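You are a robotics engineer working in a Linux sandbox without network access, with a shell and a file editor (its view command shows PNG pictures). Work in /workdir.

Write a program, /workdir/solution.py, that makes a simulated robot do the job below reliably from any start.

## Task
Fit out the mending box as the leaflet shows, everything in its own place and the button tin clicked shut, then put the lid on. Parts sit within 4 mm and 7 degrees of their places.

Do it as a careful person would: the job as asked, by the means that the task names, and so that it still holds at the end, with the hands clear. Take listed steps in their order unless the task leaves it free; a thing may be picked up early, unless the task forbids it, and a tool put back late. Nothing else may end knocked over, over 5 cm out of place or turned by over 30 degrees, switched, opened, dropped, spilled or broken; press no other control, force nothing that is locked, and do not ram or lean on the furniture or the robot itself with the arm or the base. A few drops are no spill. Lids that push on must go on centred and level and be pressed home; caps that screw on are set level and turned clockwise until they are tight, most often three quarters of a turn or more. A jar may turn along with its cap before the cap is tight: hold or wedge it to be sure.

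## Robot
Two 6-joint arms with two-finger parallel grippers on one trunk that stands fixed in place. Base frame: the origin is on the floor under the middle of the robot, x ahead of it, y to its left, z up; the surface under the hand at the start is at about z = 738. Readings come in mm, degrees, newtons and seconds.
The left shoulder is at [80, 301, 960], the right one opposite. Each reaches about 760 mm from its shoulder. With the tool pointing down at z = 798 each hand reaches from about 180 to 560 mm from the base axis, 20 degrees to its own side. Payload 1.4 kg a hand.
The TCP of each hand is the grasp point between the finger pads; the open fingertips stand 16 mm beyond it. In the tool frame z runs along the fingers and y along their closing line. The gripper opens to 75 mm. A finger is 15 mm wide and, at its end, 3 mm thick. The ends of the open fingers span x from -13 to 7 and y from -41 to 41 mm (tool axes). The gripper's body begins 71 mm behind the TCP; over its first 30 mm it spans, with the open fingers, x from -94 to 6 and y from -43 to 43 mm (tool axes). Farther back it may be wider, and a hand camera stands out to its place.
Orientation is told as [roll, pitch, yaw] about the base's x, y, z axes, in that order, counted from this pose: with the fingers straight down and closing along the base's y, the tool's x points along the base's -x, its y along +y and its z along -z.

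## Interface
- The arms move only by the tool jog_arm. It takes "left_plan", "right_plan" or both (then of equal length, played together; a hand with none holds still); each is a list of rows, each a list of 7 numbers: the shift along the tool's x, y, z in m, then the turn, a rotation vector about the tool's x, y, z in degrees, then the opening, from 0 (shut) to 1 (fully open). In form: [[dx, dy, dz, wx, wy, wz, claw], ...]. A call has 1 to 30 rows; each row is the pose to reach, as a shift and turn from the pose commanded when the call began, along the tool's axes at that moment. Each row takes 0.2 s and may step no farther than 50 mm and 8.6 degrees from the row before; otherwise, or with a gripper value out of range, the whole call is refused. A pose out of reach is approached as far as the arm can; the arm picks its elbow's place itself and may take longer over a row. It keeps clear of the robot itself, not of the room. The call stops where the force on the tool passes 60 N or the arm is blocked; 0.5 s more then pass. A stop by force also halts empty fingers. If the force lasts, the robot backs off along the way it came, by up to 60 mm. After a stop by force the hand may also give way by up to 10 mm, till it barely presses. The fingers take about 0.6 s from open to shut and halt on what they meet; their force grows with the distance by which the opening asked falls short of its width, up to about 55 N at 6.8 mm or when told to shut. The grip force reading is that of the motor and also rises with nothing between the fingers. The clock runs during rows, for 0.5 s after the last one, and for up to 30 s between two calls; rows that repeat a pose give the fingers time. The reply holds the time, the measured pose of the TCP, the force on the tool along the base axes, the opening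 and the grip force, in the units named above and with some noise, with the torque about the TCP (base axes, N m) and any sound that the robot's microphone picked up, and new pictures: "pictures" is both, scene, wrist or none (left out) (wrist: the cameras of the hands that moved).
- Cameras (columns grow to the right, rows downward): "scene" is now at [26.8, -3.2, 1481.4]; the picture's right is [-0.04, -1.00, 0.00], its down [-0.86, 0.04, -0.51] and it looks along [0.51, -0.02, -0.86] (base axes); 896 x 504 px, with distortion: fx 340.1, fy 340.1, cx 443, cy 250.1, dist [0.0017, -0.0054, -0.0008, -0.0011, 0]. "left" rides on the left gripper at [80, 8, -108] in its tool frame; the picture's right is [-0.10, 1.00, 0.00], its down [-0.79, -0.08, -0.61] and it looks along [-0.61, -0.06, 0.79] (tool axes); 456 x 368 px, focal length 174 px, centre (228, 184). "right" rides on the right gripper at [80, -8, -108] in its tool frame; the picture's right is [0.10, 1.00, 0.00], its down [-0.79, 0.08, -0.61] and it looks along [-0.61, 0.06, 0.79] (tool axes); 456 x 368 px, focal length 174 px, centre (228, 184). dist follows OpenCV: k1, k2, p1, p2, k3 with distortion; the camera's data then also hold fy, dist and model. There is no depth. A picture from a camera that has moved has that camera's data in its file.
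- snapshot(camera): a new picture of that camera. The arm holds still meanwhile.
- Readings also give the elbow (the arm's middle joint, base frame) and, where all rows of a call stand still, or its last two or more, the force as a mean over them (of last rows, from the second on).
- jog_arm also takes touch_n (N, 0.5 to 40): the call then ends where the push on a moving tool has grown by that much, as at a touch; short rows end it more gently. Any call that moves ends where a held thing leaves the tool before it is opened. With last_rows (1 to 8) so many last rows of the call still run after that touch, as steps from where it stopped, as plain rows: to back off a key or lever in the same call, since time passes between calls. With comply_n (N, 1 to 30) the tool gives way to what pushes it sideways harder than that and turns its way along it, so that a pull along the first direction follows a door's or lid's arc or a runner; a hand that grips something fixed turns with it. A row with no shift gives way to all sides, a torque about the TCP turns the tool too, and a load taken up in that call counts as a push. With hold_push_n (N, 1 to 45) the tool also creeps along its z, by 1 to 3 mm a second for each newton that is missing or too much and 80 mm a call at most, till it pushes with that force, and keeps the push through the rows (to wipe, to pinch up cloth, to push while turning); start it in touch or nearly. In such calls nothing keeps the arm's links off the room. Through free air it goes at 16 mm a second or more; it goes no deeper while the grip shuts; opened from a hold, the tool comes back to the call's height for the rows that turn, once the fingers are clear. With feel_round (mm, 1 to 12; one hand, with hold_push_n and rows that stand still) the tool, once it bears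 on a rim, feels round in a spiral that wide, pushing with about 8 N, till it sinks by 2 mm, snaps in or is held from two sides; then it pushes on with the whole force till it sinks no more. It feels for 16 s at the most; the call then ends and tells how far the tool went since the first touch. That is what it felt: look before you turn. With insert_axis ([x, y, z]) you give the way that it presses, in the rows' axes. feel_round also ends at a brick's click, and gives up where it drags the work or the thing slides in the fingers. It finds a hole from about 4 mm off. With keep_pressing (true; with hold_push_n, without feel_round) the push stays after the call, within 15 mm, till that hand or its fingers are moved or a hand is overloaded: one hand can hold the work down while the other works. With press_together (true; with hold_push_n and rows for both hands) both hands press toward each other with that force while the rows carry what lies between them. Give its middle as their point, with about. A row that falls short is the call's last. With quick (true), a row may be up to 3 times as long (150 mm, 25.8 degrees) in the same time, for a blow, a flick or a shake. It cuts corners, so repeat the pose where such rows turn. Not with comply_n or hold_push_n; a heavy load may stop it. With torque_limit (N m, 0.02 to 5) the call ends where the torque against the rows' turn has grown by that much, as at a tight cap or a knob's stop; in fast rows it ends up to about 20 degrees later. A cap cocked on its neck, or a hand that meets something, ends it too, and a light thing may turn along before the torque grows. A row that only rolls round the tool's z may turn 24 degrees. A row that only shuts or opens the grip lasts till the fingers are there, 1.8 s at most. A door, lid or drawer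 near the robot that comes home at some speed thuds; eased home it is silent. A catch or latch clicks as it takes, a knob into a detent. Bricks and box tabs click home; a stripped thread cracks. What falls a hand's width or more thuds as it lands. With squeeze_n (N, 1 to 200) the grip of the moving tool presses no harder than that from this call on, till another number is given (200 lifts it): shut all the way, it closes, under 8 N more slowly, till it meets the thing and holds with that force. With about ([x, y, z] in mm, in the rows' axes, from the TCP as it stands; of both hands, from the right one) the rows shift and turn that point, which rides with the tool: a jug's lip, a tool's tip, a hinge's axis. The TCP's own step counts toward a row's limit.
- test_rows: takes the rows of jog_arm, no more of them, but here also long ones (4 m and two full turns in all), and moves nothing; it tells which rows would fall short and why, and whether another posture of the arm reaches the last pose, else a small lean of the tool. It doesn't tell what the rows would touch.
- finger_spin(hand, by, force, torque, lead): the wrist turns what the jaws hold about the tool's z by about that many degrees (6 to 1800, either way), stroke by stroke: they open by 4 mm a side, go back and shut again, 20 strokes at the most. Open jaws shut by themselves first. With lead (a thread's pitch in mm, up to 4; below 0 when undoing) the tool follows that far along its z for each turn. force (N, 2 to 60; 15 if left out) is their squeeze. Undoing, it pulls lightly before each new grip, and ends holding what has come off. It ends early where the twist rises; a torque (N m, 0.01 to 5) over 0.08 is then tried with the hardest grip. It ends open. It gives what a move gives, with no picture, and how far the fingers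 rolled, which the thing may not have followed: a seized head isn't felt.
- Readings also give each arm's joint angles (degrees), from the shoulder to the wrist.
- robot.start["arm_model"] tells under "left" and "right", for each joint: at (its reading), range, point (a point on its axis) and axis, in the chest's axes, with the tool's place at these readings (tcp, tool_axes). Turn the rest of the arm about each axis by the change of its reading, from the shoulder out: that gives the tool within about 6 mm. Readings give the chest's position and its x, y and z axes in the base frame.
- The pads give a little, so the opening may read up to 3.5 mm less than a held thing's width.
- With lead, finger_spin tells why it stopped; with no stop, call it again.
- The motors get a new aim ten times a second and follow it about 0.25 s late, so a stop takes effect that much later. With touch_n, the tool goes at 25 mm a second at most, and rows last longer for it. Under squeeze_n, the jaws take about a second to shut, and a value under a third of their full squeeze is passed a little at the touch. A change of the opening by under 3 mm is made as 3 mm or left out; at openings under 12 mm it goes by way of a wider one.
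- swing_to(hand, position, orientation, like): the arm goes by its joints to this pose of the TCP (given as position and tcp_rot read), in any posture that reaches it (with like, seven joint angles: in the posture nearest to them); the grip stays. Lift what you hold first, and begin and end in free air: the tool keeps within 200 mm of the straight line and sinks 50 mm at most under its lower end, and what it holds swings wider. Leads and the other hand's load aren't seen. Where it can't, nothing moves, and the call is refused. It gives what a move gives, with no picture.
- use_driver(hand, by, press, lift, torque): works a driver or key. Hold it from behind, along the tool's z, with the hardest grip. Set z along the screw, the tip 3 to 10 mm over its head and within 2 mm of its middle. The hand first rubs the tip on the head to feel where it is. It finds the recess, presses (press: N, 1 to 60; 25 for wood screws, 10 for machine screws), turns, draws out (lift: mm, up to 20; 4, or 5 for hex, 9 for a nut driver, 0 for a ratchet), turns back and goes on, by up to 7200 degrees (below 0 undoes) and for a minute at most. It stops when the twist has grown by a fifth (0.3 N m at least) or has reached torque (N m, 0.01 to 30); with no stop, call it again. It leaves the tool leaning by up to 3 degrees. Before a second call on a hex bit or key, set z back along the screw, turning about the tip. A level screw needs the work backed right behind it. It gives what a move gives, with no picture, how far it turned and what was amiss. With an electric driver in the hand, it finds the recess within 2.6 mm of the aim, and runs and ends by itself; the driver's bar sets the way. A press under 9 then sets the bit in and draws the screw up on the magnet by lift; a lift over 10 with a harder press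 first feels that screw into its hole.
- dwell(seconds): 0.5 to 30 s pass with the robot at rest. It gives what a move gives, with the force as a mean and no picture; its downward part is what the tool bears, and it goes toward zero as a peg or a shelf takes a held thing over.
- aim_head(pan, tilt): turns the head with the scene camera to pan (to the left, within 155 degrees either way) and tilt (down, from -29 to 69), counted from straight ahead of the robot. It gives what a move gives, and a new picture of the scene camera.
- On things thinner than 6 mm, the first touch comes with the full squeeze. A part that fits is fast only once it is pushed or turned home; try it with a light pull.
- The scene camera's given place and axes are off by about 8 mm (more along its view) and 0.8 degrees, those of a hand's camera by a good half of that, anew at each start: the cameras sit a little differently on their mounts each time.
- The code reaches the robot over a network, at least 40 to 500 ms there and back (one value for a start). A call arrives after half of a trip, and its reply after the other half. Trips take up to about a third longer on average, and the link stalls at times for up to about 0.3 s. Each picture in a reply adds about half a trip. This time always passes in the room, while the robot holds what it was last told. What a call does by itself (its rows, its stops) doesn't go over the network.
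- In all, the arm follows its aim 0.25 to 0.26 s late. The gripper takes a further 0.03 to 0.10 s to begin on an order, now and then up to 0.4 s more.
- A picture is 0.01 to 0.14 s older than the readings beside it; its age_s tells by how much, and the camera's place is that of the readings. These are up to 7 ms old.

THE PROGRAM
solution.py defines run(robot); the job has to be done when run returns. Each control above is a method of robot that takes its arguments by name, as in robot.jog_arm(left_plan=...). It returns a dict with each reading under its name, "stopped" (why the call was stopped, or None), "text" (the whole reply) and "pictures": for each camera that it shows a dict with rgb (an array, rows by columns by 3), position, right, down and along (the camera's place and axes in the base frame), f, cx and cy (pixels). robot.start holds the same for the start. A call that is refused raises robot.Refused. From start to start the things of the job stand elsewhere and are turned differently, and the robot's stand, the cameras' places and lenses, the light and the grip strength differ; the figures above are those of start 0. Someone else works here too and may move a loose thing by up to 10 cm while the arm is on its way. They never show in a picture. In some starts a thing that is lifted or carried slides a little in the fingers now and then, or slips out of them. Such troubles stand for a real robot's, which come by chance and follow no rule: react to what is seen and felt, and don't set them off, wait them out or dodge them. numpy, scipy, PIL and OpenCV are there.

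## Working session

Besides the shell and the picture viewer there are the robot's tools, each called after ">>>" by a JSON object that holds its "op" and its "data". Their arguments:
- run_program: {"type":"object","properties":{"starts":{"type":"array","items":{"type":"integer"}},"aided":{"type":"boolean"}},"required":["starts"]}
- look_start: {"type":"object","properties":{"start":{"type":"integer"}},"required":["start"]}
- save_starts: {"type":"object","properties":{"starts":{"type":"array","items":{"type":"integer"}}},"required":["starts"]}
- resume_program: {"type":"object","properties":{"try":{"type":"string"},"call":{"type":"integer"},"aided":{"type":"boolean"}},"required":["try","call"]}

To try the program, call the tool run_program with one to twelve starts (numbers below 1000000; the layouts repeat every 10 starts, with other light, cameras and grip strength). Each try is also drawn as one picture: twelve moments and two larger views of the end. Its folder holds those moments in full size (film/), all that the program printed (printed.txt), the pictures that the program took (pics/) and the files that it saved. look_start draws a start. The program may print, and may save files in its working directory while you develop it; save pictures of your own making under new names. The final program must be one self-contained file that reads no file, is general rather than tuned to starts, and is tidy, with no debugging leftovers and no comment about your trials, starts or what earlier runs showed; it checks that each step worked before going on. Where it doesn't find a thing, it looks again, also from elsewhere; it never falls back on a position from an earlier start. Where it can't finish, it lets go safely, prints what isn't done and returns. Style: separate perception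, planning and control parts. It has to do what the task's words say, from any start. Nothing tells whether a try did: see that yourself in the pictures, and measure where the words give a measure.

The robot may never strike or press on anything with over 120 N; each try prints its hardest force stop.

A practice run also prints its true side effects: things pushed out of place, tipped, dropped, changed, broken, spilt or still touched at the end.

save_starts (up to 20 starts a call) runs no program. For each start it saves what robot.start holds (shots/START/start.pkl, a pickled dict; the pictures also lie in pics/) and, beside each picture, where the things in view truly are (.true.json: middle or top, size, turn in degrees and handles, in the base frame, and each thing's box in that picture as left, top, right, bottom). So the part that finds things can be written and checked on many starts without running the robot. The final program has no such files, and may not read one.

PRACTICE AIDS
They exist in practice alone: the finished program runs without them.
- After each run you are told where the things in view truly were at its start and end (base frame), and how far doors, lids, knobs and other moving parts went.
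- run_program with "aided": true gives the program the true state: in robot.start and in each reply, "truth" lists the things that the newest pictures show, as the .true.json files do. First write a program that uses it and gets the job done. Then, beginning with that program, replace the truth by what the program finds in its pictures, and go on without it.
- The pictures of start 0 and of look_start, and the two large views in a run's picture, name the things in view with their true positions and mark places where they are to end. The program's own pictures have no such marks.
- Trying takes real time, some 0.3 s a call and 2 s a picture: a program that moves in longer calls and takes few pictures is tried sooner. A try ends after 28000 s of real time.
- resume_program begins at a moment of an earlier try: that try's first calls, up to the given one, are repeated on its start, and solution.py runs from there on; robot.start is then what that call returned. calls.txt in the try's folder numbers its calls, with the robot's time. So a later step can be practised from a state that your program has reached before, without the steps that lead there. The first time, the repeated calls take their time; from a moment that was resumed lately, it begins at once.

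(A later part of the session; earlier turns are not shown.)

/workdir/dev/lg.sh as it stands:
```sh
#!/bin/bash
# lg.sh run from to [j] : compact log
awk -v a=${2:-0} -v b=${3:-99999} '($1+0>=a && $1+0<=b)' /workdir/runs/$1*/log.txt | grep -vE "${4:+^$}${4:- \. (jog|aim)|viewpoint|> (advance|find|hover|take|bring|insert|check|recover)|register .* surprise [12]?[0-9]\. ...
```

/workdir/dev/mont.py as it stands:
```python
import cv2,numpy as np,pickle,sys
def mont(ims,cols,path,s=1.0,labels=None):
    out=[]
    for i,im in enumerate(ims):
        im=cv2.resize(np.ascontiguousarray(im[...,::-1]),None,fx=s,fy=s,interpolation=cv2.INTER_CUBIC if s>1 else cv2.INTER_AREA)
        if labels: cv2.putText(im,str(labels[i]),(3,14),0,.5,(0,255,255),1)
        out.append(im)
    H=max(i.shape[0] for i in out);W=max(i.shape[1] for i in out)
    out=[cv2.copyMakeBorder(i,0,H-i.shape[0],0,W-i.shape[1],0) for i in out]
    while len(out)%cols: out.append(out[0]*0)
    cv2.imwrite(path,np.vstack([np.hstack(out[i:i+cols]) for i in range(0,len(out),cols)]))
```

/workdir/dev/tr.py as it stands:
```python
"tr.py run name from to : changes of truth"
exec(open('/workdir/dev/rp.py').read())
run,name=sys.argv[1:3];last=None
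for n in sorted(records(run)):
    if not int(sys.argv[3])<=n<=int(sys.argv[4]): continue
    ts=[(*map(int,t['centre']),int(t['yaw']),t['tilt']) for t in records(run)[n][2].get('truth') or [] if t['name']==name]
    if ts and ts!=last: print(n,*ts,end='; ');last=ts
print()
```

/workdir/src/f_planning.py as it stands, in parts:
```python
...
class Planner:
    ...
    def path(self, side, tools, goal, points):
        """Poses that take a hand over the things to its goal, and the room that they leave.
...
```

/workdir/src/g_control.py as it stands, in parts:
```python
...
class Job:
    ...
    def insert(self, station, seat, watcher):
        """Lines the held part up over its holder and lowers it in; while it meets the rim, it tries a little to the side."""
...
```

```bash
cd /workdir && X="path|search_for|register|seen_through|viewpoint" W=170 dev/lg.sh 047_start37 575 951 | cut -c1-150 | grep -v "review [^s]" | head -100; python dev/tr.py 047_start37 "silver thimble" 575 951 | cut -c1-150
```

```text
575 lower 2.0
575 sink True [0.7 0.3 -1.6]
578 check_seat green needle case True off [-1.2 1.4 0.2 1.7 1.5 -0] [521.1 80.2 782.1] tilt 2 cert 0.36 terr [1.1 0.2 -1.9]
578 ATTEMPT silver thimble 0 real 1748 cpu 229
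585 scrutinise silver thimble [489.8 450.2 758] tilt 94 cert 0.33 terr [1.8 3.2 -0]
585 pick silver thimble cost 17.1 left [487 451 770] tilt 11 width 17 stations 71
588 review silver thimble False None
588 MISHAP hover it is no longer where it was
588 ATTEMPT gold thimble 0 real 1797 cpu 241
596 scrutinise gold thimble [344.9 193.2 751.2] tilt 94 cert 0.66 terr [-1.1 1.2 -1.8]
596 pick gold thimble cost 13.9 left [344 192 763] tilt 4 width 17 stations 71
606 lower 0.1
608 lower -0.5
611 put cost 12.0 [361 73 763] tilt 4 onward 11.2 tilt 94
614 in_hand gold thimble agr 0.66 moved(tool) [-0.9 -0.3 0.4 -0 0 -0] off seat [-173.8 -83.2 59.7 67.2 -65.8 -0.7] own-only 0 [0.1 -0.2 -2.6]
614 > set_down
619 lower 13.2
630 scrutinise gold thimble [361.5 72.4 750.9] tilt 94 cert 0.72 terr [0.5 0.4 -2.1]
630 pick gold thimble cost 6.3 left [357 68 761] tilt 34 width 17 stations 1
642 lower 0.6
644 lower -0.3
647 put cost 3.6 [531 162 793] tilt 59 onward 0.0 tilt 0
651 in_hand gold thimble agr 0.76 moved(tool) [0.1 -0.1 1.6 -0 0 0] off seat [1.7 1 50.8 0.2 0 0]  [3.8 1.6 -0.3]
653 in_hand gold thimble agr 0.68 moved(tool) [-0.5 -0.3 0.7 -0 0 0] off seat [1.3 0.6 24.9 0.3 0.2 -0]  [4.4 0.1 -0.2]
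660 lower 4.2
660 sink True [3.1 0.7 1.9]
663 check_seat gold thimble True off [1 0.1 1.8 -1.1 -5 0] [542.2 162.7 791.6] tilt 5 cert 0.69 terr [2.2 0.7 -0.4]
663 ATTEMPT silver thimble 1.0 real 1966 cpu 257
671 scrutinise silver thimble [522.1 412.1 757.5] tilt 94 cert 0.46 terr [3.1 0.1 -0.5]
671 pick silver thimble cost 23.9 left [523 412 770] tilt 4 width 20 stations 71
673 review silver thimble True [522.6 413 757.2] tilt 94 cert 0.50 terr [3.6 1 -0.8]
673 pick silver thimble cost 23.0 left [522 413 769] tilt 4 width 20 stations 71
675 review silver thimble True [522.7 413 757.1] tilt 94 cert 0.48 terr [3.7 1 -0.9]
683 lower 0.0
684 review silver thimble True [520.9 414.1 756.9] tilt 94 cert 0.34 terr [1.9 2.1 -1.1]
685 MISHAP take the fingers did not get round it
685 ATTEMPT silver thimble 2.0 real 2019 cpu 270
694 scrutinise silver thimble [520.7 413.9 758.2] tilt 94 cert 0.49 terr [1.7 1.9 0.2]
694 pick silver thimble cost 30.0 left [521 414 770] tilt 4 width 20 stations 71
697 review silver thimble True [516.8 417.8 762] tilt 76 cert 0.37 terr [-2.2 5.8 4]
697 pick silver thimble cost 34.0 left [515 412 767] tilt 54 width 20 stations 71
699 review silver thimble True [516.6 418.9 764] tilt 68 cert 0.53 terr [-2.4 6.9 6]
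705 lower 17.9
706 review silver thimble True [515.1 420 766.5] tilt 72 cert 0.65 terr [-3.9 8 8.5]
707 MISHAP take the fingers did not get round it
707 ATTEMPT silver thimble 3.0 real 2089 cpu 284
713 scrutinise silver thimble [521 414 757.6] tilt 94 cert 0.41 terr [2 2 -0.4]
713 pick silver thimble cost 29.1 left [522 414 770] tilt 4 width 20 stations 71 [5.4s]
716 review silver thimble True [520.7 412.8 757.7] tilt 94 cert 0.37 terr [1.7 0.8 -0.3]
723 lower 8.7
724 review silver thimble True [521.2 411.9 757] tilt 94 cert 0.49 terr [2.2 -0.1 -1]
725 MISHAP take the fingers did not get round it
725 ATTEMPT silver thimble 4.0 real 2137 cpu 294
732 scrutinise silver thimble [521.1 413.7 757.9] tilt 94 cert 0.43 terr [2.1 1.7 -0.1]
750 scrutinise silver thimble None
762 scrutinise silver thimble None
779 scrutinise silver thimble None
781 pick silver thimble cost 31.9 left [522 413 770] tilt 4 width 20 stations 71 [5.4s]
784 review silver thimble True [517.4 413.3 757.7] tilt 76 cert 0.35 terr [-1.6 1.3 -0.3](old)
784 pick silver thimble cost 55.6 left [517 419 775] tilt 19 width 25 stations 71 [5.1s]
786 review silver thimble True [516.9 413.9 759.9] tilt 72 cert 0.41 terr [-2.1 1.9 1.9]
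786 pick silver thimble cost 65.1 left [517 413 772] tilt 2 width 25 stations 71 [5.4s]
788 review silver thimble True [518.3 413.5 760.8] tilt 73 cert 0.52 terr [-0.7 1.5 2.8]
796 lower -0.3
797 review silver thimble False [518.3 413.5 760.8] tilt 73 cert 0.52 terr [-0.7 1.5 2.8]
798 lower 0.7
801 put cost 15.1 [307 -147 768] tilt 31 onward 13.3 tilt 94
808 in_hand silver thimble agr 0.40 moved(tool) [-1 0.9 0.2 0 0 0] off seat [-232.2 -286 55.8 -66.7 66 -0.1] own-only 0 [4.5 -4.1 -1.4]
808 > set_down
813 lower 13.9
825 scrutinise silver thimble [301.8 -150.3 756.5] tilt 94 cert 0.50 terr [0.8 -0.3 -1.5]
825 pick silver thimble cost 14.7 right [301 -151 768] tilt 11 width 17 stations 61 [5.5s]
828 review silver thimble True [301.8 -150 756.2] tilt 94 cert 0.42 terr [0.8 -0 -1.8]
836 lower 0.1
837 review silver thimble True [302.1 -149.9 757.3] tilt 94 cert 0.31 terr [1.1 0.1 -0.7]
838 lower -1.2
841 put cost 12.7 [351 39 762] tilt 12 onward 11.6 tilt 94
843 in_hand silver thimble agr 0.40 moved(tool) [1.7 0.3 1.2 0 -0 0] off seat [-175.3 -78 61.5 67.6 -65.6 -0.8] own-only 0 [1.3 1.1 -2.8]
843 > set_down
849 lower 11.3
860 scrutinise silver thimble [354.4 38.2 751.2] tilt 94 cert 0.59 terr [0.4 0.2 -1.8]
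860 pick silver thimble cost 7.0 left [348 32 761] tilt 34 width 17 stations 1
863 review silver thimble True [355.2 39.1 750.6] tilt 94 cert 0.50 terr [1.2 1.1 -2.4]
871 lower 0.4
872 review silver thimble True [354.9 39.9 750.4] tilt 94 cert 0.61 terr [0.9 1.9 -2.6]
873 lower -0.0
876 put cost 3.7 [524 131 796] tilt 59 onward 0.0 tilt 0
880 in_hand silver thimble agr 0.49 moved(tool) [1.2 -0.9 -0.2 -0 -0 0] off seat [-0.8 1.8 50.6 0.2 -0.2 0.1]  [0.4 -1 -0.6]
882 in_hand silver thimble agr 0.55 moved(tool) [1.3 -0.1 -1.9 -0 -0 0] off seat [-0.9 2.2 25.5 0.1 -0.2 0.1]  [-1.7 -0.6 0.4]
884 in_hand silver thimble agr 0.65 moved(tool) [0.2 0.5 -0.4 -0 -0 0] off seat [1 0.9 24.7 0.1 -0.3 0]  [-1.9 1 -0.5]
889 lower 13.6
892 lower 11.7
895 lower 10.4
902 lower 2.1
902 sink False [6 -3.2 1.9]
904 in_hand NONE
906 in_hand NONE
910 lower 17.9
913 lower 16.9
913 sink False [4.5 -2.9 14.3]
575 (488, 447, 758, -114, 93); 587 (519, 412, 758, -117, 93); 799 (517, 406, 758, -117, 94); 800 (519, 405, 811, -118, 94); 801 (513, 403, 838, -117, 
```

```bash
cd /workdir && python dev/tr.py 047_start37 "silver thimble" 876 951 | cut -c1-1500; X="path|search_for|register|seen_through|viewpoint" W=170 dev/lg.sh 047_start37 884 951 j | cut -c1-130 | head -64; ls runs/047_start37/ov | grep -E "^0(58[89]|69[79]|784|884|90[46]|9[2-5].)" | tr '\n' ' '; cat dev/ovm.py
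```

```text
876 (355, 41, 843, 132, 94); 877 (451, 79, 843, -118, 42); 878 (532, 129, 841, -84, 3); 881 (534, 129, 815, -84, 3); 883 (536, 126, 815, -84, 3); 885 (534, 125, 810, -84, 3); 886 (535, 124, 807, -85, 8); 887 (537, 123, 804, -89, 28); 888 (538, 122, 800, -96, 47); 890 (538, 121, 800, -98, 49); 891 (538, 121, 800, -98, 50); 893 (537, 122, 800, -97, 41); 895 (537, 122, 800, -98, 41); 896 (535, 124, 799, -102, 32); 898 (535, 124, 799, -103, 32); 899 (535, 124, 799, -103, 31); 900 (535, 124, 799, -104, 31); 901 (536, 123, 799, -104, 31); 902 (533, 125, 800, -103, 30); 903 (532, 125, 826, -103, 30); 905 (525, 129, 824, -103, 32); 907 (524, 128, 821, -103, 32); 908 (524, 128, 816, -103, 32); 909 (526, 127, 813, -103, 31); 910 (525, 127, 813, -102, 31); 911 (527, 126, 813, -102, 31); 912 (529, 125, 813, -102, 30); 914 (530, 125, 827, -102, 30); 916 (524, 128, 825, -103, 31); 918 (526, 129, 820, -103, 32); 919 (526, 129, 816, -103, 31); 920 (527, 129, 813, -102, 31); 921 (530, 128, 813, -102, 28); 922 (528, 128, 813, -102, 29); 923 (529, 128, 813, -102, 29); 924 (530, 127, 812, -102, 27); 926 (530, 127, 826, -102, 27); 930 (525, 129, 824, -103, 29); 932 (523, 131, 819, -102, 29); 933 (522, 132, 815, -102, 29); 934 (522, 132, 810, -102, 29); 935 (522, 134, 806, -102, 28); 936 (520, 135, 801, -100, 20); 937 (519, 135, 796, -100, 14); 938 (531, 148, 762, 67, 94); 939 (532, 149, 762, 67, 93); 
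884  jog lr 1 {'pictures': 'wrist'} [518.1, -10.1, 893.4] F [-2.1, -0.1, 0.4] w 74.9 
884 in_hand silver thimble agr 0.65 moved(tool) [0.2 0.5 -0.4 -0 -0 0] off seat [1 0.9 24.7 0.1 -0.3 0]  [-1.9 1 -0.5]
885  jog l 1 [531.5, 130.5, 805.8] F [-1.1, -0.2, 0.5] w 16.6 
886  jog l 1 [532.3, 130.6, 803.0] F [-1.0, 0.6, 0.7] w 16.6 
887  jog l 1 [533.4, 129.4, 799.5] F [-2.4, -0.2, 2.5] w 16.6 
888  jog l 1 [533.4, 128.6, 796.4] F [-2.7, 1.8, 6.0] w 16.6 
889  jog l 1 [533.5, 127.9, 797.1] F [-0.5, -0.1, -0.8] w 16.6 
889 lower 13.6
890  jog l 22 [533.9, 127.1, 796.4] F [-2.4, 2.1, 4.2] w 16.4 
891  jog l 1 [535.6, 127.1, 794.5] F [-2.7, 1.2, 4.6] w 16.6 
892  jog l 1 [535.7, 126.9, 795.0] F [-2.2, 1.0, 4.1] w 16.4 
892 lower 11.7
893  jog l 22 [534.9, 128.0, 794.9] F [2.7, -1.9, -1.0] w 16.4 
894  jog l 1 [535.9, 128.1, 793.1] F [-4.5, 1.4, 5.4] w 16.4 
895  jog l 1 [535.9, 127.9, 793.5] F [-3.0, 1.8, 4.2] w 16.4 
895 lower 10.4
896  jog l 22 [535.1, 128.5, 792.5] F [1.8, 0.0, 0.3] w 16.1 
897  jog l 1 [535.8, 129.0, 791.0] F [-4.7, 0.9, 5.1] w 16.1 
898  jog l 1 [537.4, 128.3, 789.1] F [-4.2, 1.8, 6.4] w 16.4 
899  jog l 1 [539.1, 127.3, 786.6] F [-4.9, 1.5, 6.2] w 16.4 
900  jog l 1 [540.0, 126.4, 785.0] F [-6.7, 3.1, 8.8] w 16.4 
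901  jog l 1 [540.9, 125.0, 784.6] F [-9.9, 4.7, 11.3] w 16.4 
902  jog l 2 [537.9, 125.8, 787.8] F [3.5, -1.7, -0.9] w 16.4 
902 lower 2.1
902 sink False [6 -3.2 1.9]
903  jog l 3 [537.8, 126.4, 814.9] F [1.0, 0.4, -0.6] w 16.4 
904  jog lr 1 {'pictures': 'wrist'} [518.1, -10.1, 893.4] F [-1.7, -0.1, -0.1] w 74.9 
904 in_hand NONE
905  jog l 1 [530.1, 129.7, 812.5] F [0.6, -0.2, 0.5] w 16.4 
906  jog lr 1 {'pictures': 'wrist'} [518.1, -10.1, 893.4] F [-1.7, 0.3, 0.0] w 74.9 
906 in_hand NONE
907  jog l 1 [529.6, 129.1, 809.2] F [0.6, -0.6, -0.1] w 16.4 
908  jog l 1 [529.4, 128.9, 803.4] F [-0.1, -0.9, 0.0] w 16.4 
909  jog l 1 [531.2, 128.1, 800.3] F [-1.7, 0.6, 2.9] w 16.4 
910  jog l 1 [530.9, 128.4, 801.0] F [-1.1, 1.2, 0.2] w 16.4 
910 lower 17.9
911  jog l 22 [532.8, 127.8, 800.7] F [1.2, 0.4, 1.6] w 16.4 
912  jog l 1 [534.5, 127.0, 799.7] F [-0.7, 0.6, 3.4] w 16.4 
913  jog l 1 [535.0, 127.3, 800.6] F [0.8, -0.8, 0.1] w 16.4 
913 lower 16.9
913 sink False [4.5 -2.9 14.3]
914  jog l 2 [535.4, 126.0, 815.0] F [-0.1, 0.5, -0.2] w 16.4 
915  jog lr 1 {'pictures': 'wrist'} [518.1, -10.1, 893.4] F [-0.9, -0.6, -0.6] w 74.9 
915 in_hand NONE
916  jog l 1 [530.6, 130.3, 813.3] F [0.7, -0.6, -0.3] w 16.4 
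917  jog lr 1 {'pictures': 'wrist'} [518.1, -10.1, 893.4] F [-1.2, 0.0, 0.2] w 74.9 
917 in_hand NONE
918  jog l 1 [532.0, 131.4, 808.3] F [-0.8, 0.3, 0.4] w 16.4 
919  jog l 1 [531.8, 131.7, 803.7] F [0.8, -0.6, 0.1] w 16.4 
920  jog l 1 [533.0, 131.5, 800.2] F [-0.1, -0.5, 1.6] w 16.4 
921  jog l 1 [536.4, 130.4, 799.2] F [-1.0, 0.1, 2.6] w 16.4 
922  jog l 1 [534.5, 129.7, 800.9] F [0.6, -0.4, 0.4] w 16.4 
922 lower 16.4
923  jog l 22 [534.5, 129.1, 800.3] F [0.3, -0.9, -0.1] w 16.4 
924  jog l 1 [536.6, 128.4, 798.6] F [0.0, -0.6, 3.0] w 16.4 
925  jog l 1 [537.0, 128.9, 799.3] F [0.4, 0.4, 0.5] w 16.4 
925 lower 16.0
925 sink False [4.7 -2.3 12.9]
926  jog l 2 [536.6, 128.0, 814.3] F [0.1, -0.4, 0.2] w 16.4 
927  jog lr 1 {'pictures': 'wrist'} [518.1, -10.1, 893.4] F [-1.0, -0.3, -0.5] w 74.9 
927 in_hand silver thimble agr 0.36 moved(tool) [0.1 0.1 -0.1 0 0 -0] off seat [6.4 -2.5 28.1 -0.6 -1.5 -0]  [7.4 -2.6 -8]
928  jog r 24 [366.9, -118.8, 972.6] F [0.7, -0.2, -0.7] w 74.9 
929  jog r 23 [477.0, -15.8, 946.1] F [0.3, -0.9, -0.8] w 74.9 
930  jog l 1 [530.8, 129.9, 812.2] F [0.1, -0.4, -0.6] w 16.4 
0697_review_silver_thimble.jpg 0699_review_silver_thimble.jpg 0784_review_silver_thimble.jpg 0884_held_silver_thimble.jpg 0904_held_silver_thimble.jpg 0906_held_silver_thimble.jpg 0927_held_silver_thimble.jpg 0931_held_silver_thimble.jpg 0940_seat_silver_thimble.jpg 0944_seat_silver_thimble.jpg 0946_seat_silver_thimble.jpg 0951_seat_silver_thimble.jpg "ovm.py run pattern [cols] [from] [to] -> v/m.png montage of overlays"
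import sys,glob,cv2,os
sys.path.insert(0,'/workdir/dev')
from mont import mont
run,pat=sys.argv[1:3];cols=int(sys.argv[3]) if len(sys.argv)>3 else 3
a=int(sys.argv[4]) if len(sys.argv)>4 else 0;b=int(sys.argv[5]) if len(sys.argv)>5 else 99999
F=[f for f in sorted(glob.glob(f'/workdir/runs/{run}*/ov/*{pat}*')) if a<=int(os.path.basename(f)[:4])<=b]
print(len(F));mont([cv2.imread(f)[...,::-1] for f in F],cols,'/workdir/v/m.png',float(os.environ.get('S',1)))
```

```bash
cd /workdir && python - <<'E'
import sys,glob,cv2
sys.path.insert(0,'/workdir/dev')
from mont import mont
F=[glob.glob(f'/workdir/runs/047_start37/ov/{n}_*silver*')[0] for n in ('0671','0697','0699','0784','0880','0882','0884','0904')]
mont([cv2.imread(f)[...,::-1] for f in F],2,'/workdir/v/m.png',0.85)
E
X="path|search_for|register|seen_through|viewpoint" W=170 dev/lg.sh 047_start37 930 951 | cut -c1-150
```

```text
931 in_hand NONE
937 lower 0.4
937 sink True [-2 1.7 -3.7]
940 check_seat silver thimble False off [-2.9 2.9 -3.7 0.1 0.7 0.1] [528.3 130 786.1] tilt 1 cert 0.61 terr [-3.7 -19 24.1]
944 check_seat silver thimble False off [-3.1 3.1 -3.7 0.1 0.7 0.2] [528.3 130 786.1] tilt 1 cert 0.61 terr [-3.7 -19 24.1]
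946 check_seat silver thimble False off [-2.9 3.2 -3.7 0.1 0.7 0.2] [528.3 130 786.1] tilt 1 cert 0.61 terr [-3.7 -19 24.1]
951 check_seat silver thimble False off [-3 3.2 -3.7 0.1 0.7 0.2] [528.3 130 786.1] tilt 1 cert 0.61 terr [-3.7 -19 24.1]
951 MISHAP advance it does not sit in its place
951 ATTEMPT silver thimble 5.5 real 2874 cpu 364
951 END ['silver thimble', 'button tin', 'pin cushion', 'tin lid', 'darning mushroom', 'tape measure', 'box lid'] real 2874 cpu 364
```

View /workdir/v/m.png

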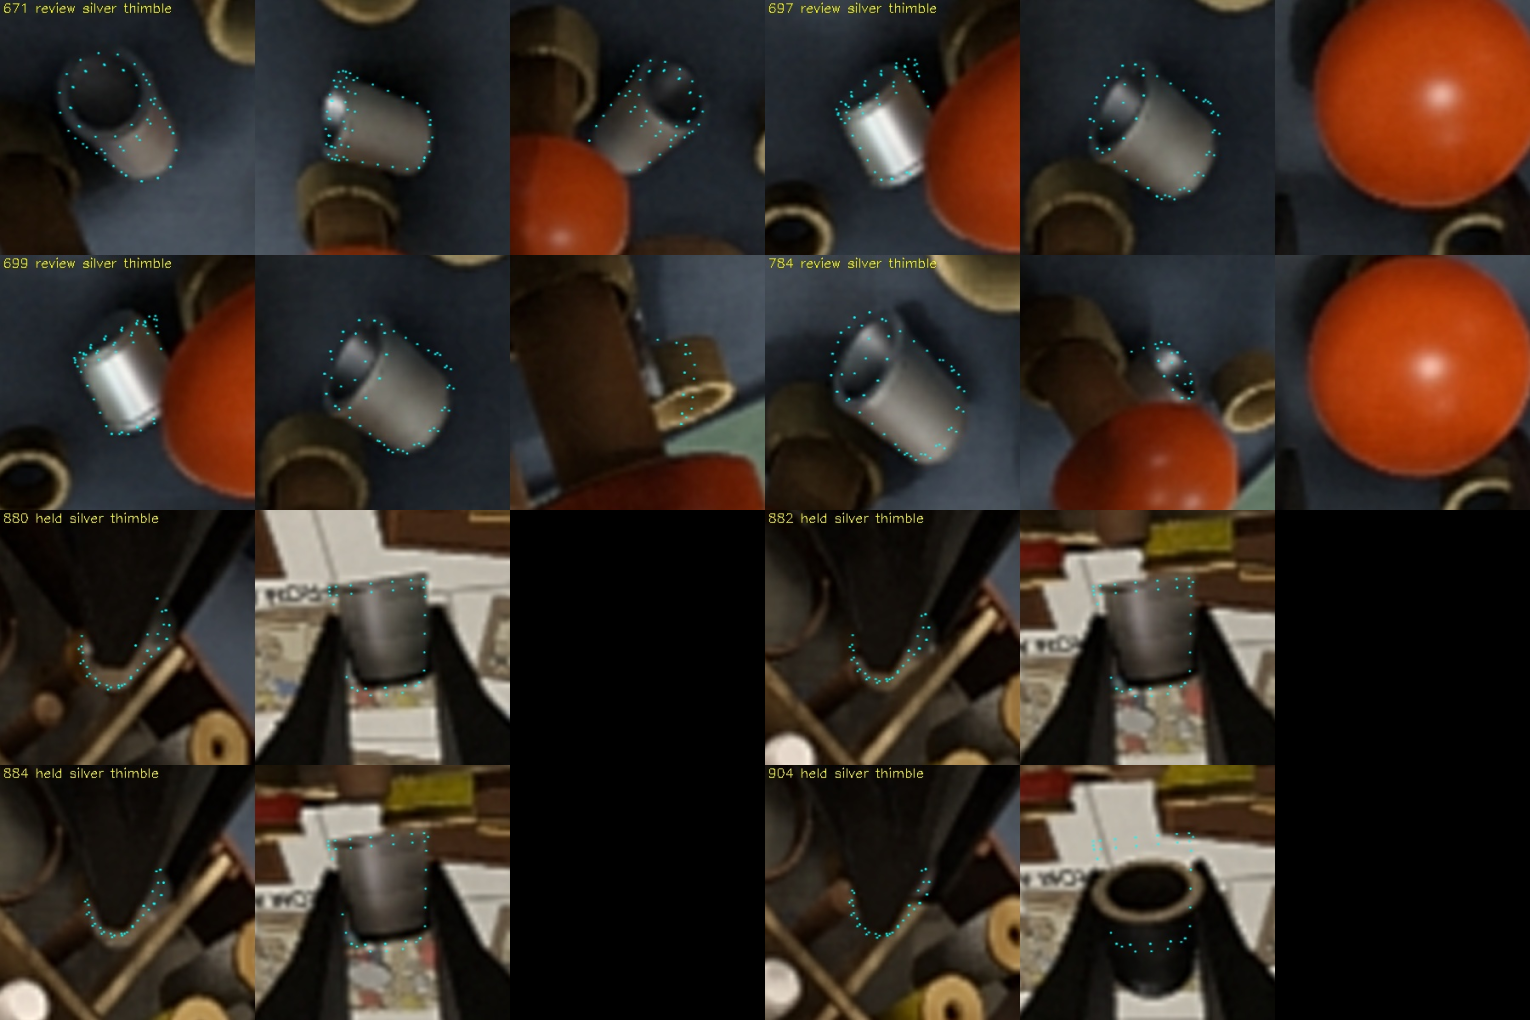

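```bash
cd /workdir && sed -n 160,433p src/e_world.py
```

```text
        self.balance[views[0].camera] = gains = np.float32(cast ** -0.7)
        for view in views:
            view.rgb, view.spotter = view.rgb * gains, None

    def spotter(self, view, thing):
        backdrop = [body for body in self.fixed() + self.known() if body.reach > LARGE and body.name != thing.name] + view.hands
        if view.spotter is None or view.spotter.backdrop != backdrop:
            view.spotter = Spotter(view, backdrop, self.table, self.top)
        return view.spotter

    def in_view(self, part, view):
        """The share of the part that the view shows."""
        return view.sees(part.samples(), self.fixed() + self.known(part) + view.hands, 5).mean()

    # ---- the box as the measuring mark

    def overlooks_box(self, view):
        return view.eye[2] > self.table + 95 and length(view.eye - self.box.centre) < 480 and view.shows(view.project(self.box.centre))

    def register(self, view, swing=0.0, limit=40, least=0.35):
        """Fits the camera of a view to the box and learns from that; swing is how far its aim may be off."""
        expected = self.place_camera(view).T
        own = view.hands[0 if view.camera == "left" else -1] if view.camera in SIDES else None

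        def sight():
            hands = [body.at(view.T @ inverse(expected) @ body.T) if body is own else body for body in view.hands]
            return view, self.box, self.known() + self.trays + hands

        def aim(x):
            view.T = moved(expected, turn=x, about=own.outward((-44, 0, -100)) if own else None)

        def arrange(x):
            view.T = moved(guess, *(x * spreads).reshape(2, 3))

        if swing:
            search(aim, grid(*[(swing, swing / 10)] * 3), sight())
        guess, spreads = view.T, np.repeat((10.0, 3.0) if swing else (4.0, 1.0), 3)
        _, covariance, outlines = fit(arrange, 6, lambda: [sight()], (8, 6, 4, 2) if swing else (5, 2))
        view.agreement = agreement(outlines, 30)
        noise = 0.6 * covariance * np.outer(spreads, spreads) + np.diag(np.repeat((0.05, 0.01), 3)) ** 2
        view.surprise = self.calibration.learn(view, self.box, noise, limit) if view.agreement > least else np.inf
        self.move_box(self.calibration.box_pose)
        self.place_camera(view)
        view.registered = view.surprise < limit
        return view.registered

    def take_bearing(self, view):
        """Registers a view; if it does not fit, then either the arm is off or the box has moved."""
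        if self.glazed():
            self.register(view)
            return True
        covariance = self.calibration.covariance.copy()
        for distance, swing, least in ((0, 0, 0.35), (0.7, 0, 0.35), (3, 2, 0.4), (0, 7, 0.5), (15, 7, 0.5)):
            self.calibration.box_may_have_moved(distance)
            if self.register(view, swing, least=least):
                return True
            self.calibration.arm_may_be_off(view.camera)
        self.calibration.covariance = covariance
        return False

    def move_box(self, T):
        for part in self.known():
            if part.seated or part.parked:
                part.T = T @ inverse(self.box.T) @ part.T
        self.calibration.state[:4] = [*T[:3, 3], heading(T[:3, 0])]
        self.box.T, self.box.scale, self.table = self.calibration.box_pose, self.calibration.scale, T[2, 3]

    # ---- poses of single things

    def fitted(self, thing, T, views, spreads, axes=np.eye(3)):
        """The thing in the pose near T at which its edges fall on those in the views, of which the last counts as true."""
        body, views = thing.at(T), [copy.copy(view) for view in views]
        centre, cameras = body.centre, [view.T for view in views]

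        def arrange(x):
            body.T = moved(T, *(x[:6] * spreads).reshape(2, 3) @ axes.T, centre)
            for view, camera, shift in zip(views, cameras, x[6:].reshape(-1, 3)):
                view.T = moved(camera, shift * (0.25 if view.registered and views[-1].registered else 1.5))

        scenery = self.fixed() + self.known(thing)
        spans = (7, 5, 3, 2) if thing.reach > LONG else (3, 2) if views[-1].camera == "scene" else (6, 3, 2)
        outlines = fit(arrange, 3 + 3 * len(views), lambda: [(view, body, scenery + view.hands) for view in views], spans)[2]
        body.agreement = agreement(outlines, 4)
        body.support = (body.agreement - 0.3) * sum(map(len, outlines))
        return body

    def rated(self, body, views):
        """Notes on a fitted body how much of the pictures it explains, and how certain that makes it."""
        rivals = self.rivals(body)
        others = [part for part in self.neighbours(body) if part not in rivals]
        areas = [Patch(self.spotter(view, body), body, body.centre, others, 0).match(body.T)[:2]
                 for view in views if view.shows(view.project(body.centre))]
        explained, in_view = np.sum(areas + [(0, 0)], 0)
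        if body.reach > LONG or self.perch_under(body.centre, body):
            explained = max(explained, in_view * (body.agreement - (0.45 if body.reach > LONG else 0.35)))
        body.merit = explained * (max(2 * body.agreement - 0.45, 0.01) if body.reach < TINY else body.agreement + 0.15)
        body.certainty = body.merit / (in_view + 0.15 * body.reach ** 2)
        stronger = [part for part in self.neighbours(body) if claim(part) > claim(body) or part.seated]
        if any(twins(body, part) and part.certainty > SURE for part in rivals):
            body.merit = body.certainty = 0.0
        if body.merit > 0 and (set(rivals) & set(stronger) or clearance(body.samples(), self.furniture + stronger, 5).min() < -1):
            body.merit, body.certainty = 0.35 * body.merit, 0.35 * body.certainty
        return body

    def accept(self, part, body):
        """Takes a match for the part, and drops the weaker ones of other parts in its place."""
        for rival in self.rivals(body):
            if claim(rival) < claim(body):
                rival.forget()
        part.T, part.certainty = body.T, body.certainty

    def rested(self, thing, T, view):
        """The nearest resting pose, at the same place in the view, and how many mm it differs from T."""
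        ups = np.array([(rest @ thing.symmetries)[:, 2, :3] for rest in thing.rests]).reshape(-1, 3) @ T[:3, :3].T
        up, centre = ups[ups[:, 2].argmax()], thing.at(T).centre
        T = moved(T, turn=unit(np.cross(up, UP)) * angle_between(up, UP), about=centre)
        drop, ray = self.ground(centre, thing) - thing.at(T).foot, unit(centre - view.eye)
        shift = np.r_[ray[:2] * drop * ray[2] / max(ray[2] ** 2, 0.3), drop]
        return moved(T, shift), np.hypot(drop, np.radians(angle_between(up, UP)) * min(thing.reach, 40))

    def refined(self, thing, T, views):
        """The thing fitted and rated near T: at rest on the ground, unless the pictures show that it leans or lies higher."""
        level, off = self.rested(thing, T, views[-1])
        still = self.rated(self.fitted(thing, level, views, resting(thing)), views)
        if off > ASKEW or len(views) > 1:
            free = self.rated(self.fitted(thing, T if off > ASKEW else still.T, views, LOOSE), views)
            if self.rested(thing, free.T, views[-1])[1] > ASKEW and free.merit > still.merit + (off <= ASKEW) * 0.1 * abs(still.merit):
                return free
        return still

    def spotted(self, thing, views, area):
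        """The best match for the thing within an area of the table, as seen in the last view; None if there is none."""
        spotter, matches = self.spotter(views[-1], thing), []
        others = [part for part in self.neighbours(thing) if part not in self.unsure()]
        ways = thing.ways_to_rest(np.degrees(3 * thing.grain / thing.reach))
        middle = np.mean([thing.at(rest).centre[2] - thing.at(rest).foot for rest in thing.rests])
        for place in spotter.places(thing, self.table + middle + 3, others, area, 5 if thing.reach < LARGE else 8):
            patch = Patch(spotter, thing, place, others, max(0.55 * thing.reach, 12))
            foot = [*place[:2], self.ground(place, thing) if isinstance(thing, Part) else self.table]
            found = sorted((patch.match(thing.standing(way, foot)) for way in ways), key=lambda match: -match[0])
            matches += [match for k, match in enumerate(found[:12]) if all(
                thing.gap(match[2], better[2])[1] > 40 for better in found[:k])]
        bodies, least = [], 0
        for gain, _, T in sorted(matches, key=lambda match: -match[0]):
            if gain > least and len(bodies) < 5 and (area & round_about([thing.at(T).centre], 15)).any():
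                bodies.append(self.refined(thing, T, views))
                least = max(least, gain * (0.45 if bodies[-1].agreement > 0.6 else 0.15))
        if not any(body.certainty > SURE for body in bodies):
            bodies += self.perched(thing, views, area)
        return best(bodies)

    def slid(self, thing, T, view, shifts):
        """The pose under that one of many shifts at which the thing's edges fall best on those of a view."""
        def arrange(shift):
            body.T = moved(T, shift)

        body = thing.at(T)
        search(arrange, shifts, (view, body, self.fixed() + self.known(thing) + view.hands))
        return body.T

    def any_way_up(self, thing, place, radius, views):
        """The thing in each way that it can rest near a place, fitted by its edges."""
        starts = [self.slid(thing, thing.standing(way, place), views[-1], disc(radius)) for way in thing.ways_to_rest(30)]
        return [self.fitted(thing, T, views, resting(thing)) for T in starts]

    def perched(self, thing, views, area):
        """The best match for a thing on top of each other one in an area, by its edges, since the two may be of one colour."""
        return [self.rated(best_supported(self.any_way_up(thing, (*perch.centre[:2], perch.top), 0.8 * perch.reach, views)), views)
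                for perch in self.perches(thing) if length(perch.centre - views[-1].eye) < 400
                and (area & round_about([perch.centre], perch.reach)).any() and self.in_view(perch, views[-1]) > 0.5]

    def shifted(self, part, view, far):
        """The part where one view shows it, whose camera may stand so far off from where it is thought to be."""
        T, ray = self.slid(part, part.T, view, disc(far) @ view.T[:3, :3].T), unit(part.centre - view.eye)
        return best_supported(self.fitted(part, moved(T, ray * share * far), [view], SHIFTED) for share in (-0.6, -0.3, 0, 0.3, 0.6))

    def displaced(self, part, view):
        """The best match near a part's pose in one view.

        Its edges alone, or a match on the same line of sight, are enough to confirm a part that was known to be there.
        """
        near = self.rated(self.shifted(part, view, 10), [view])
        near.certainty = max(near.certainty, min(0.9 * part.certainty, near.agreement - 0.45, 0.75 * SURE))
        far = self.spotted(part, [view], round_about([part.centre], part.reach + 20))
        if far and length(np.cross(far.centre - near.centre, unit(near.centre - view.eye))) < 7 and part.reach < TINY:
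            near.certainty = max(near.certainty, far.certainty)
        return far if far and far.certainty > near.certainty else near

    def steady(self, part, views):
        """Learns how far a stretched arm stands off its reading, from where its view, the last, shows a far part at rest."""
        view = views[-1]
        if far_out(part) and self.calibration.stretch(view.camera) > 0.2 and not view.registered:
            body = self.shifted(part, view, 28)
            if body.agreement > 0.55:
                self.calibration.hand_is_off(view.camera, (part.centre - body.centre) * (1 if len(views) > 1 else UP))
                self.place_camera(view)
        return views

    def review(self, part, views):
        """Fits a loose part anew to the views that show it, and forgets its place if it is not there."""
        shares = [self.in_view(part, view) for view in views]
        views = [view for view, share in zip(views, shares) if share > 0.3]
        if part.parked or not views:
            return part.parked
        body = self.refined(part, part.T, views)
        if body.certainty < (SURE if body.agreement < 0.65 else DOUBTFUL):
            body = best([body, self.spotted(part, views, round_about([part.centre], part.reach + 20))])
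        if body.agreement < 0.6 and len(views) > 1:
            ray = unit(views[-1].eye - body.centre)
            body = best([body] + [self.refined(part, moved(body.T, ray * nearer), views) for nearer in (9, 18, 30)])
        if body.certainty < 0.8 * min(part.certainty, SURE):
            alone = self.displaced(part, views[-1])
            body = alone if alone.certainty > 1.5 * body.certainty else body
        if part.turns == ROUND and not part.reversible and self.rested(part, body.T @ part.flip, views[-1])[1] < ASKEW:
            body = best([body, self.refined(part, body.T @ part.flip, views)])
        if body.certainty > DOUBTFUL:
            self.accept(part, body)
        elif max(shares) > 0.6:
            part.forget()
        return body.certainty > DOUBTFUL

    def scrutinise(self, part, views):
        """Looks for a tiny part in each view, as one alone may mislead, and takes the pose that fits them all best."""
        area = round_about([part.centre], 50)
        body = best([self.refined(part, part.T, views)] + [self.spotted(part, views[k:] + views[:k], area) for k in range(len(views))])
        place = (*body.centre[:2], self.ground(body.centre, part))
        body = best([body] + [self.rated(rival, views) for rival in self.any_way_up(part, place, 7, views)])
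        if body.certainty > DOUBTFUL:
            self.accept(part, body)
        else:
            part.forget()

    def review_tray(self, views):
        """Fits the notions tray to close views, which place its pegs and stands better than the head's."""
        for tray in self.trays[:1]:
            body = self.fitted(tray, tray.T, views, (2.5, 2.5, 0.2, 0.03, 0.03, 0.8))
            tray.T = pose((*body.T[:2, 3], self.table), UP * heading(body.T[:3, 0])) if body.agreement > 0.5 else tray.T

    def search_for(self, parts, views, area=True):
        """Looks for parts in the last view. The strongest match counts first; those that it bears on are then looked for again."""
        def match(part):
            free = grown(self.top, 12 if part.reach < LONG else -20) & ~grown(footprints(self.furniture), 8) & (REACHES.min(0) < 780)
            body = self.spotted(part, views, area & free & ~round_about(part.examined, 22))
            if body and all(length(body.centre - place) > 12 for place in part.examined) and body.certainty > max(part.certainty, DOUBTFUL):
                matches[part] = body

        matches, eye = {}, views[-1].eye
        for part in parts:
            match(part)
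        while matches:
            part = max(matches, key=lambda found: claim(matches[found]))
            before = self.known()
            self.accept(part, matches.pop(part))
            crossed = [found for found, body in matches.items()
                       if length(np.cross(body.centre - eye, unit(part.centre - eye))) < 0.8 * (body.reach + part.reach)]
            for again in crossed + [ousted for ousted in before if ousted.T is None and ousted not in crossed]:
                matches.pop(again, None)
                match(again)

    def notch_side(self, part, views):
        """Above zero if a divider's notch shows where its pose has it, below zero if it shows at the other end."""
        evidence = 0.0
        for view in views:
            face = 2.1 * np.sign(part.inward(view.eye)[1])
            spots = np.array([[[(end * part.notch + x, face, z) for x in np.arange(-8, 8.1)] for z in np.arange(13, 20.1)]
                              for end in (1, -1)])
            points = part.outward(spots.reshape(-1, 3))
            rows = view.sees(points, self.fixed() + self.known(part) + view.hands, 1).reshape(spots.shape[:3]).all((0, 2))
            if rows.sum() > 2:
                strips = np.log(view.sample(view.project(points)[None]).reshape(spots.shape)[:, rows] + 20)
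                profile = np.median(strips - strips[:, :, [0, 1, -2, -1]].mean(2, keepdims=True), 1)
                evidence -= np.diff(np.linalg.norm(profile, axis=-1)[:, 4:-4].max(1))[0]
        return evidence
```

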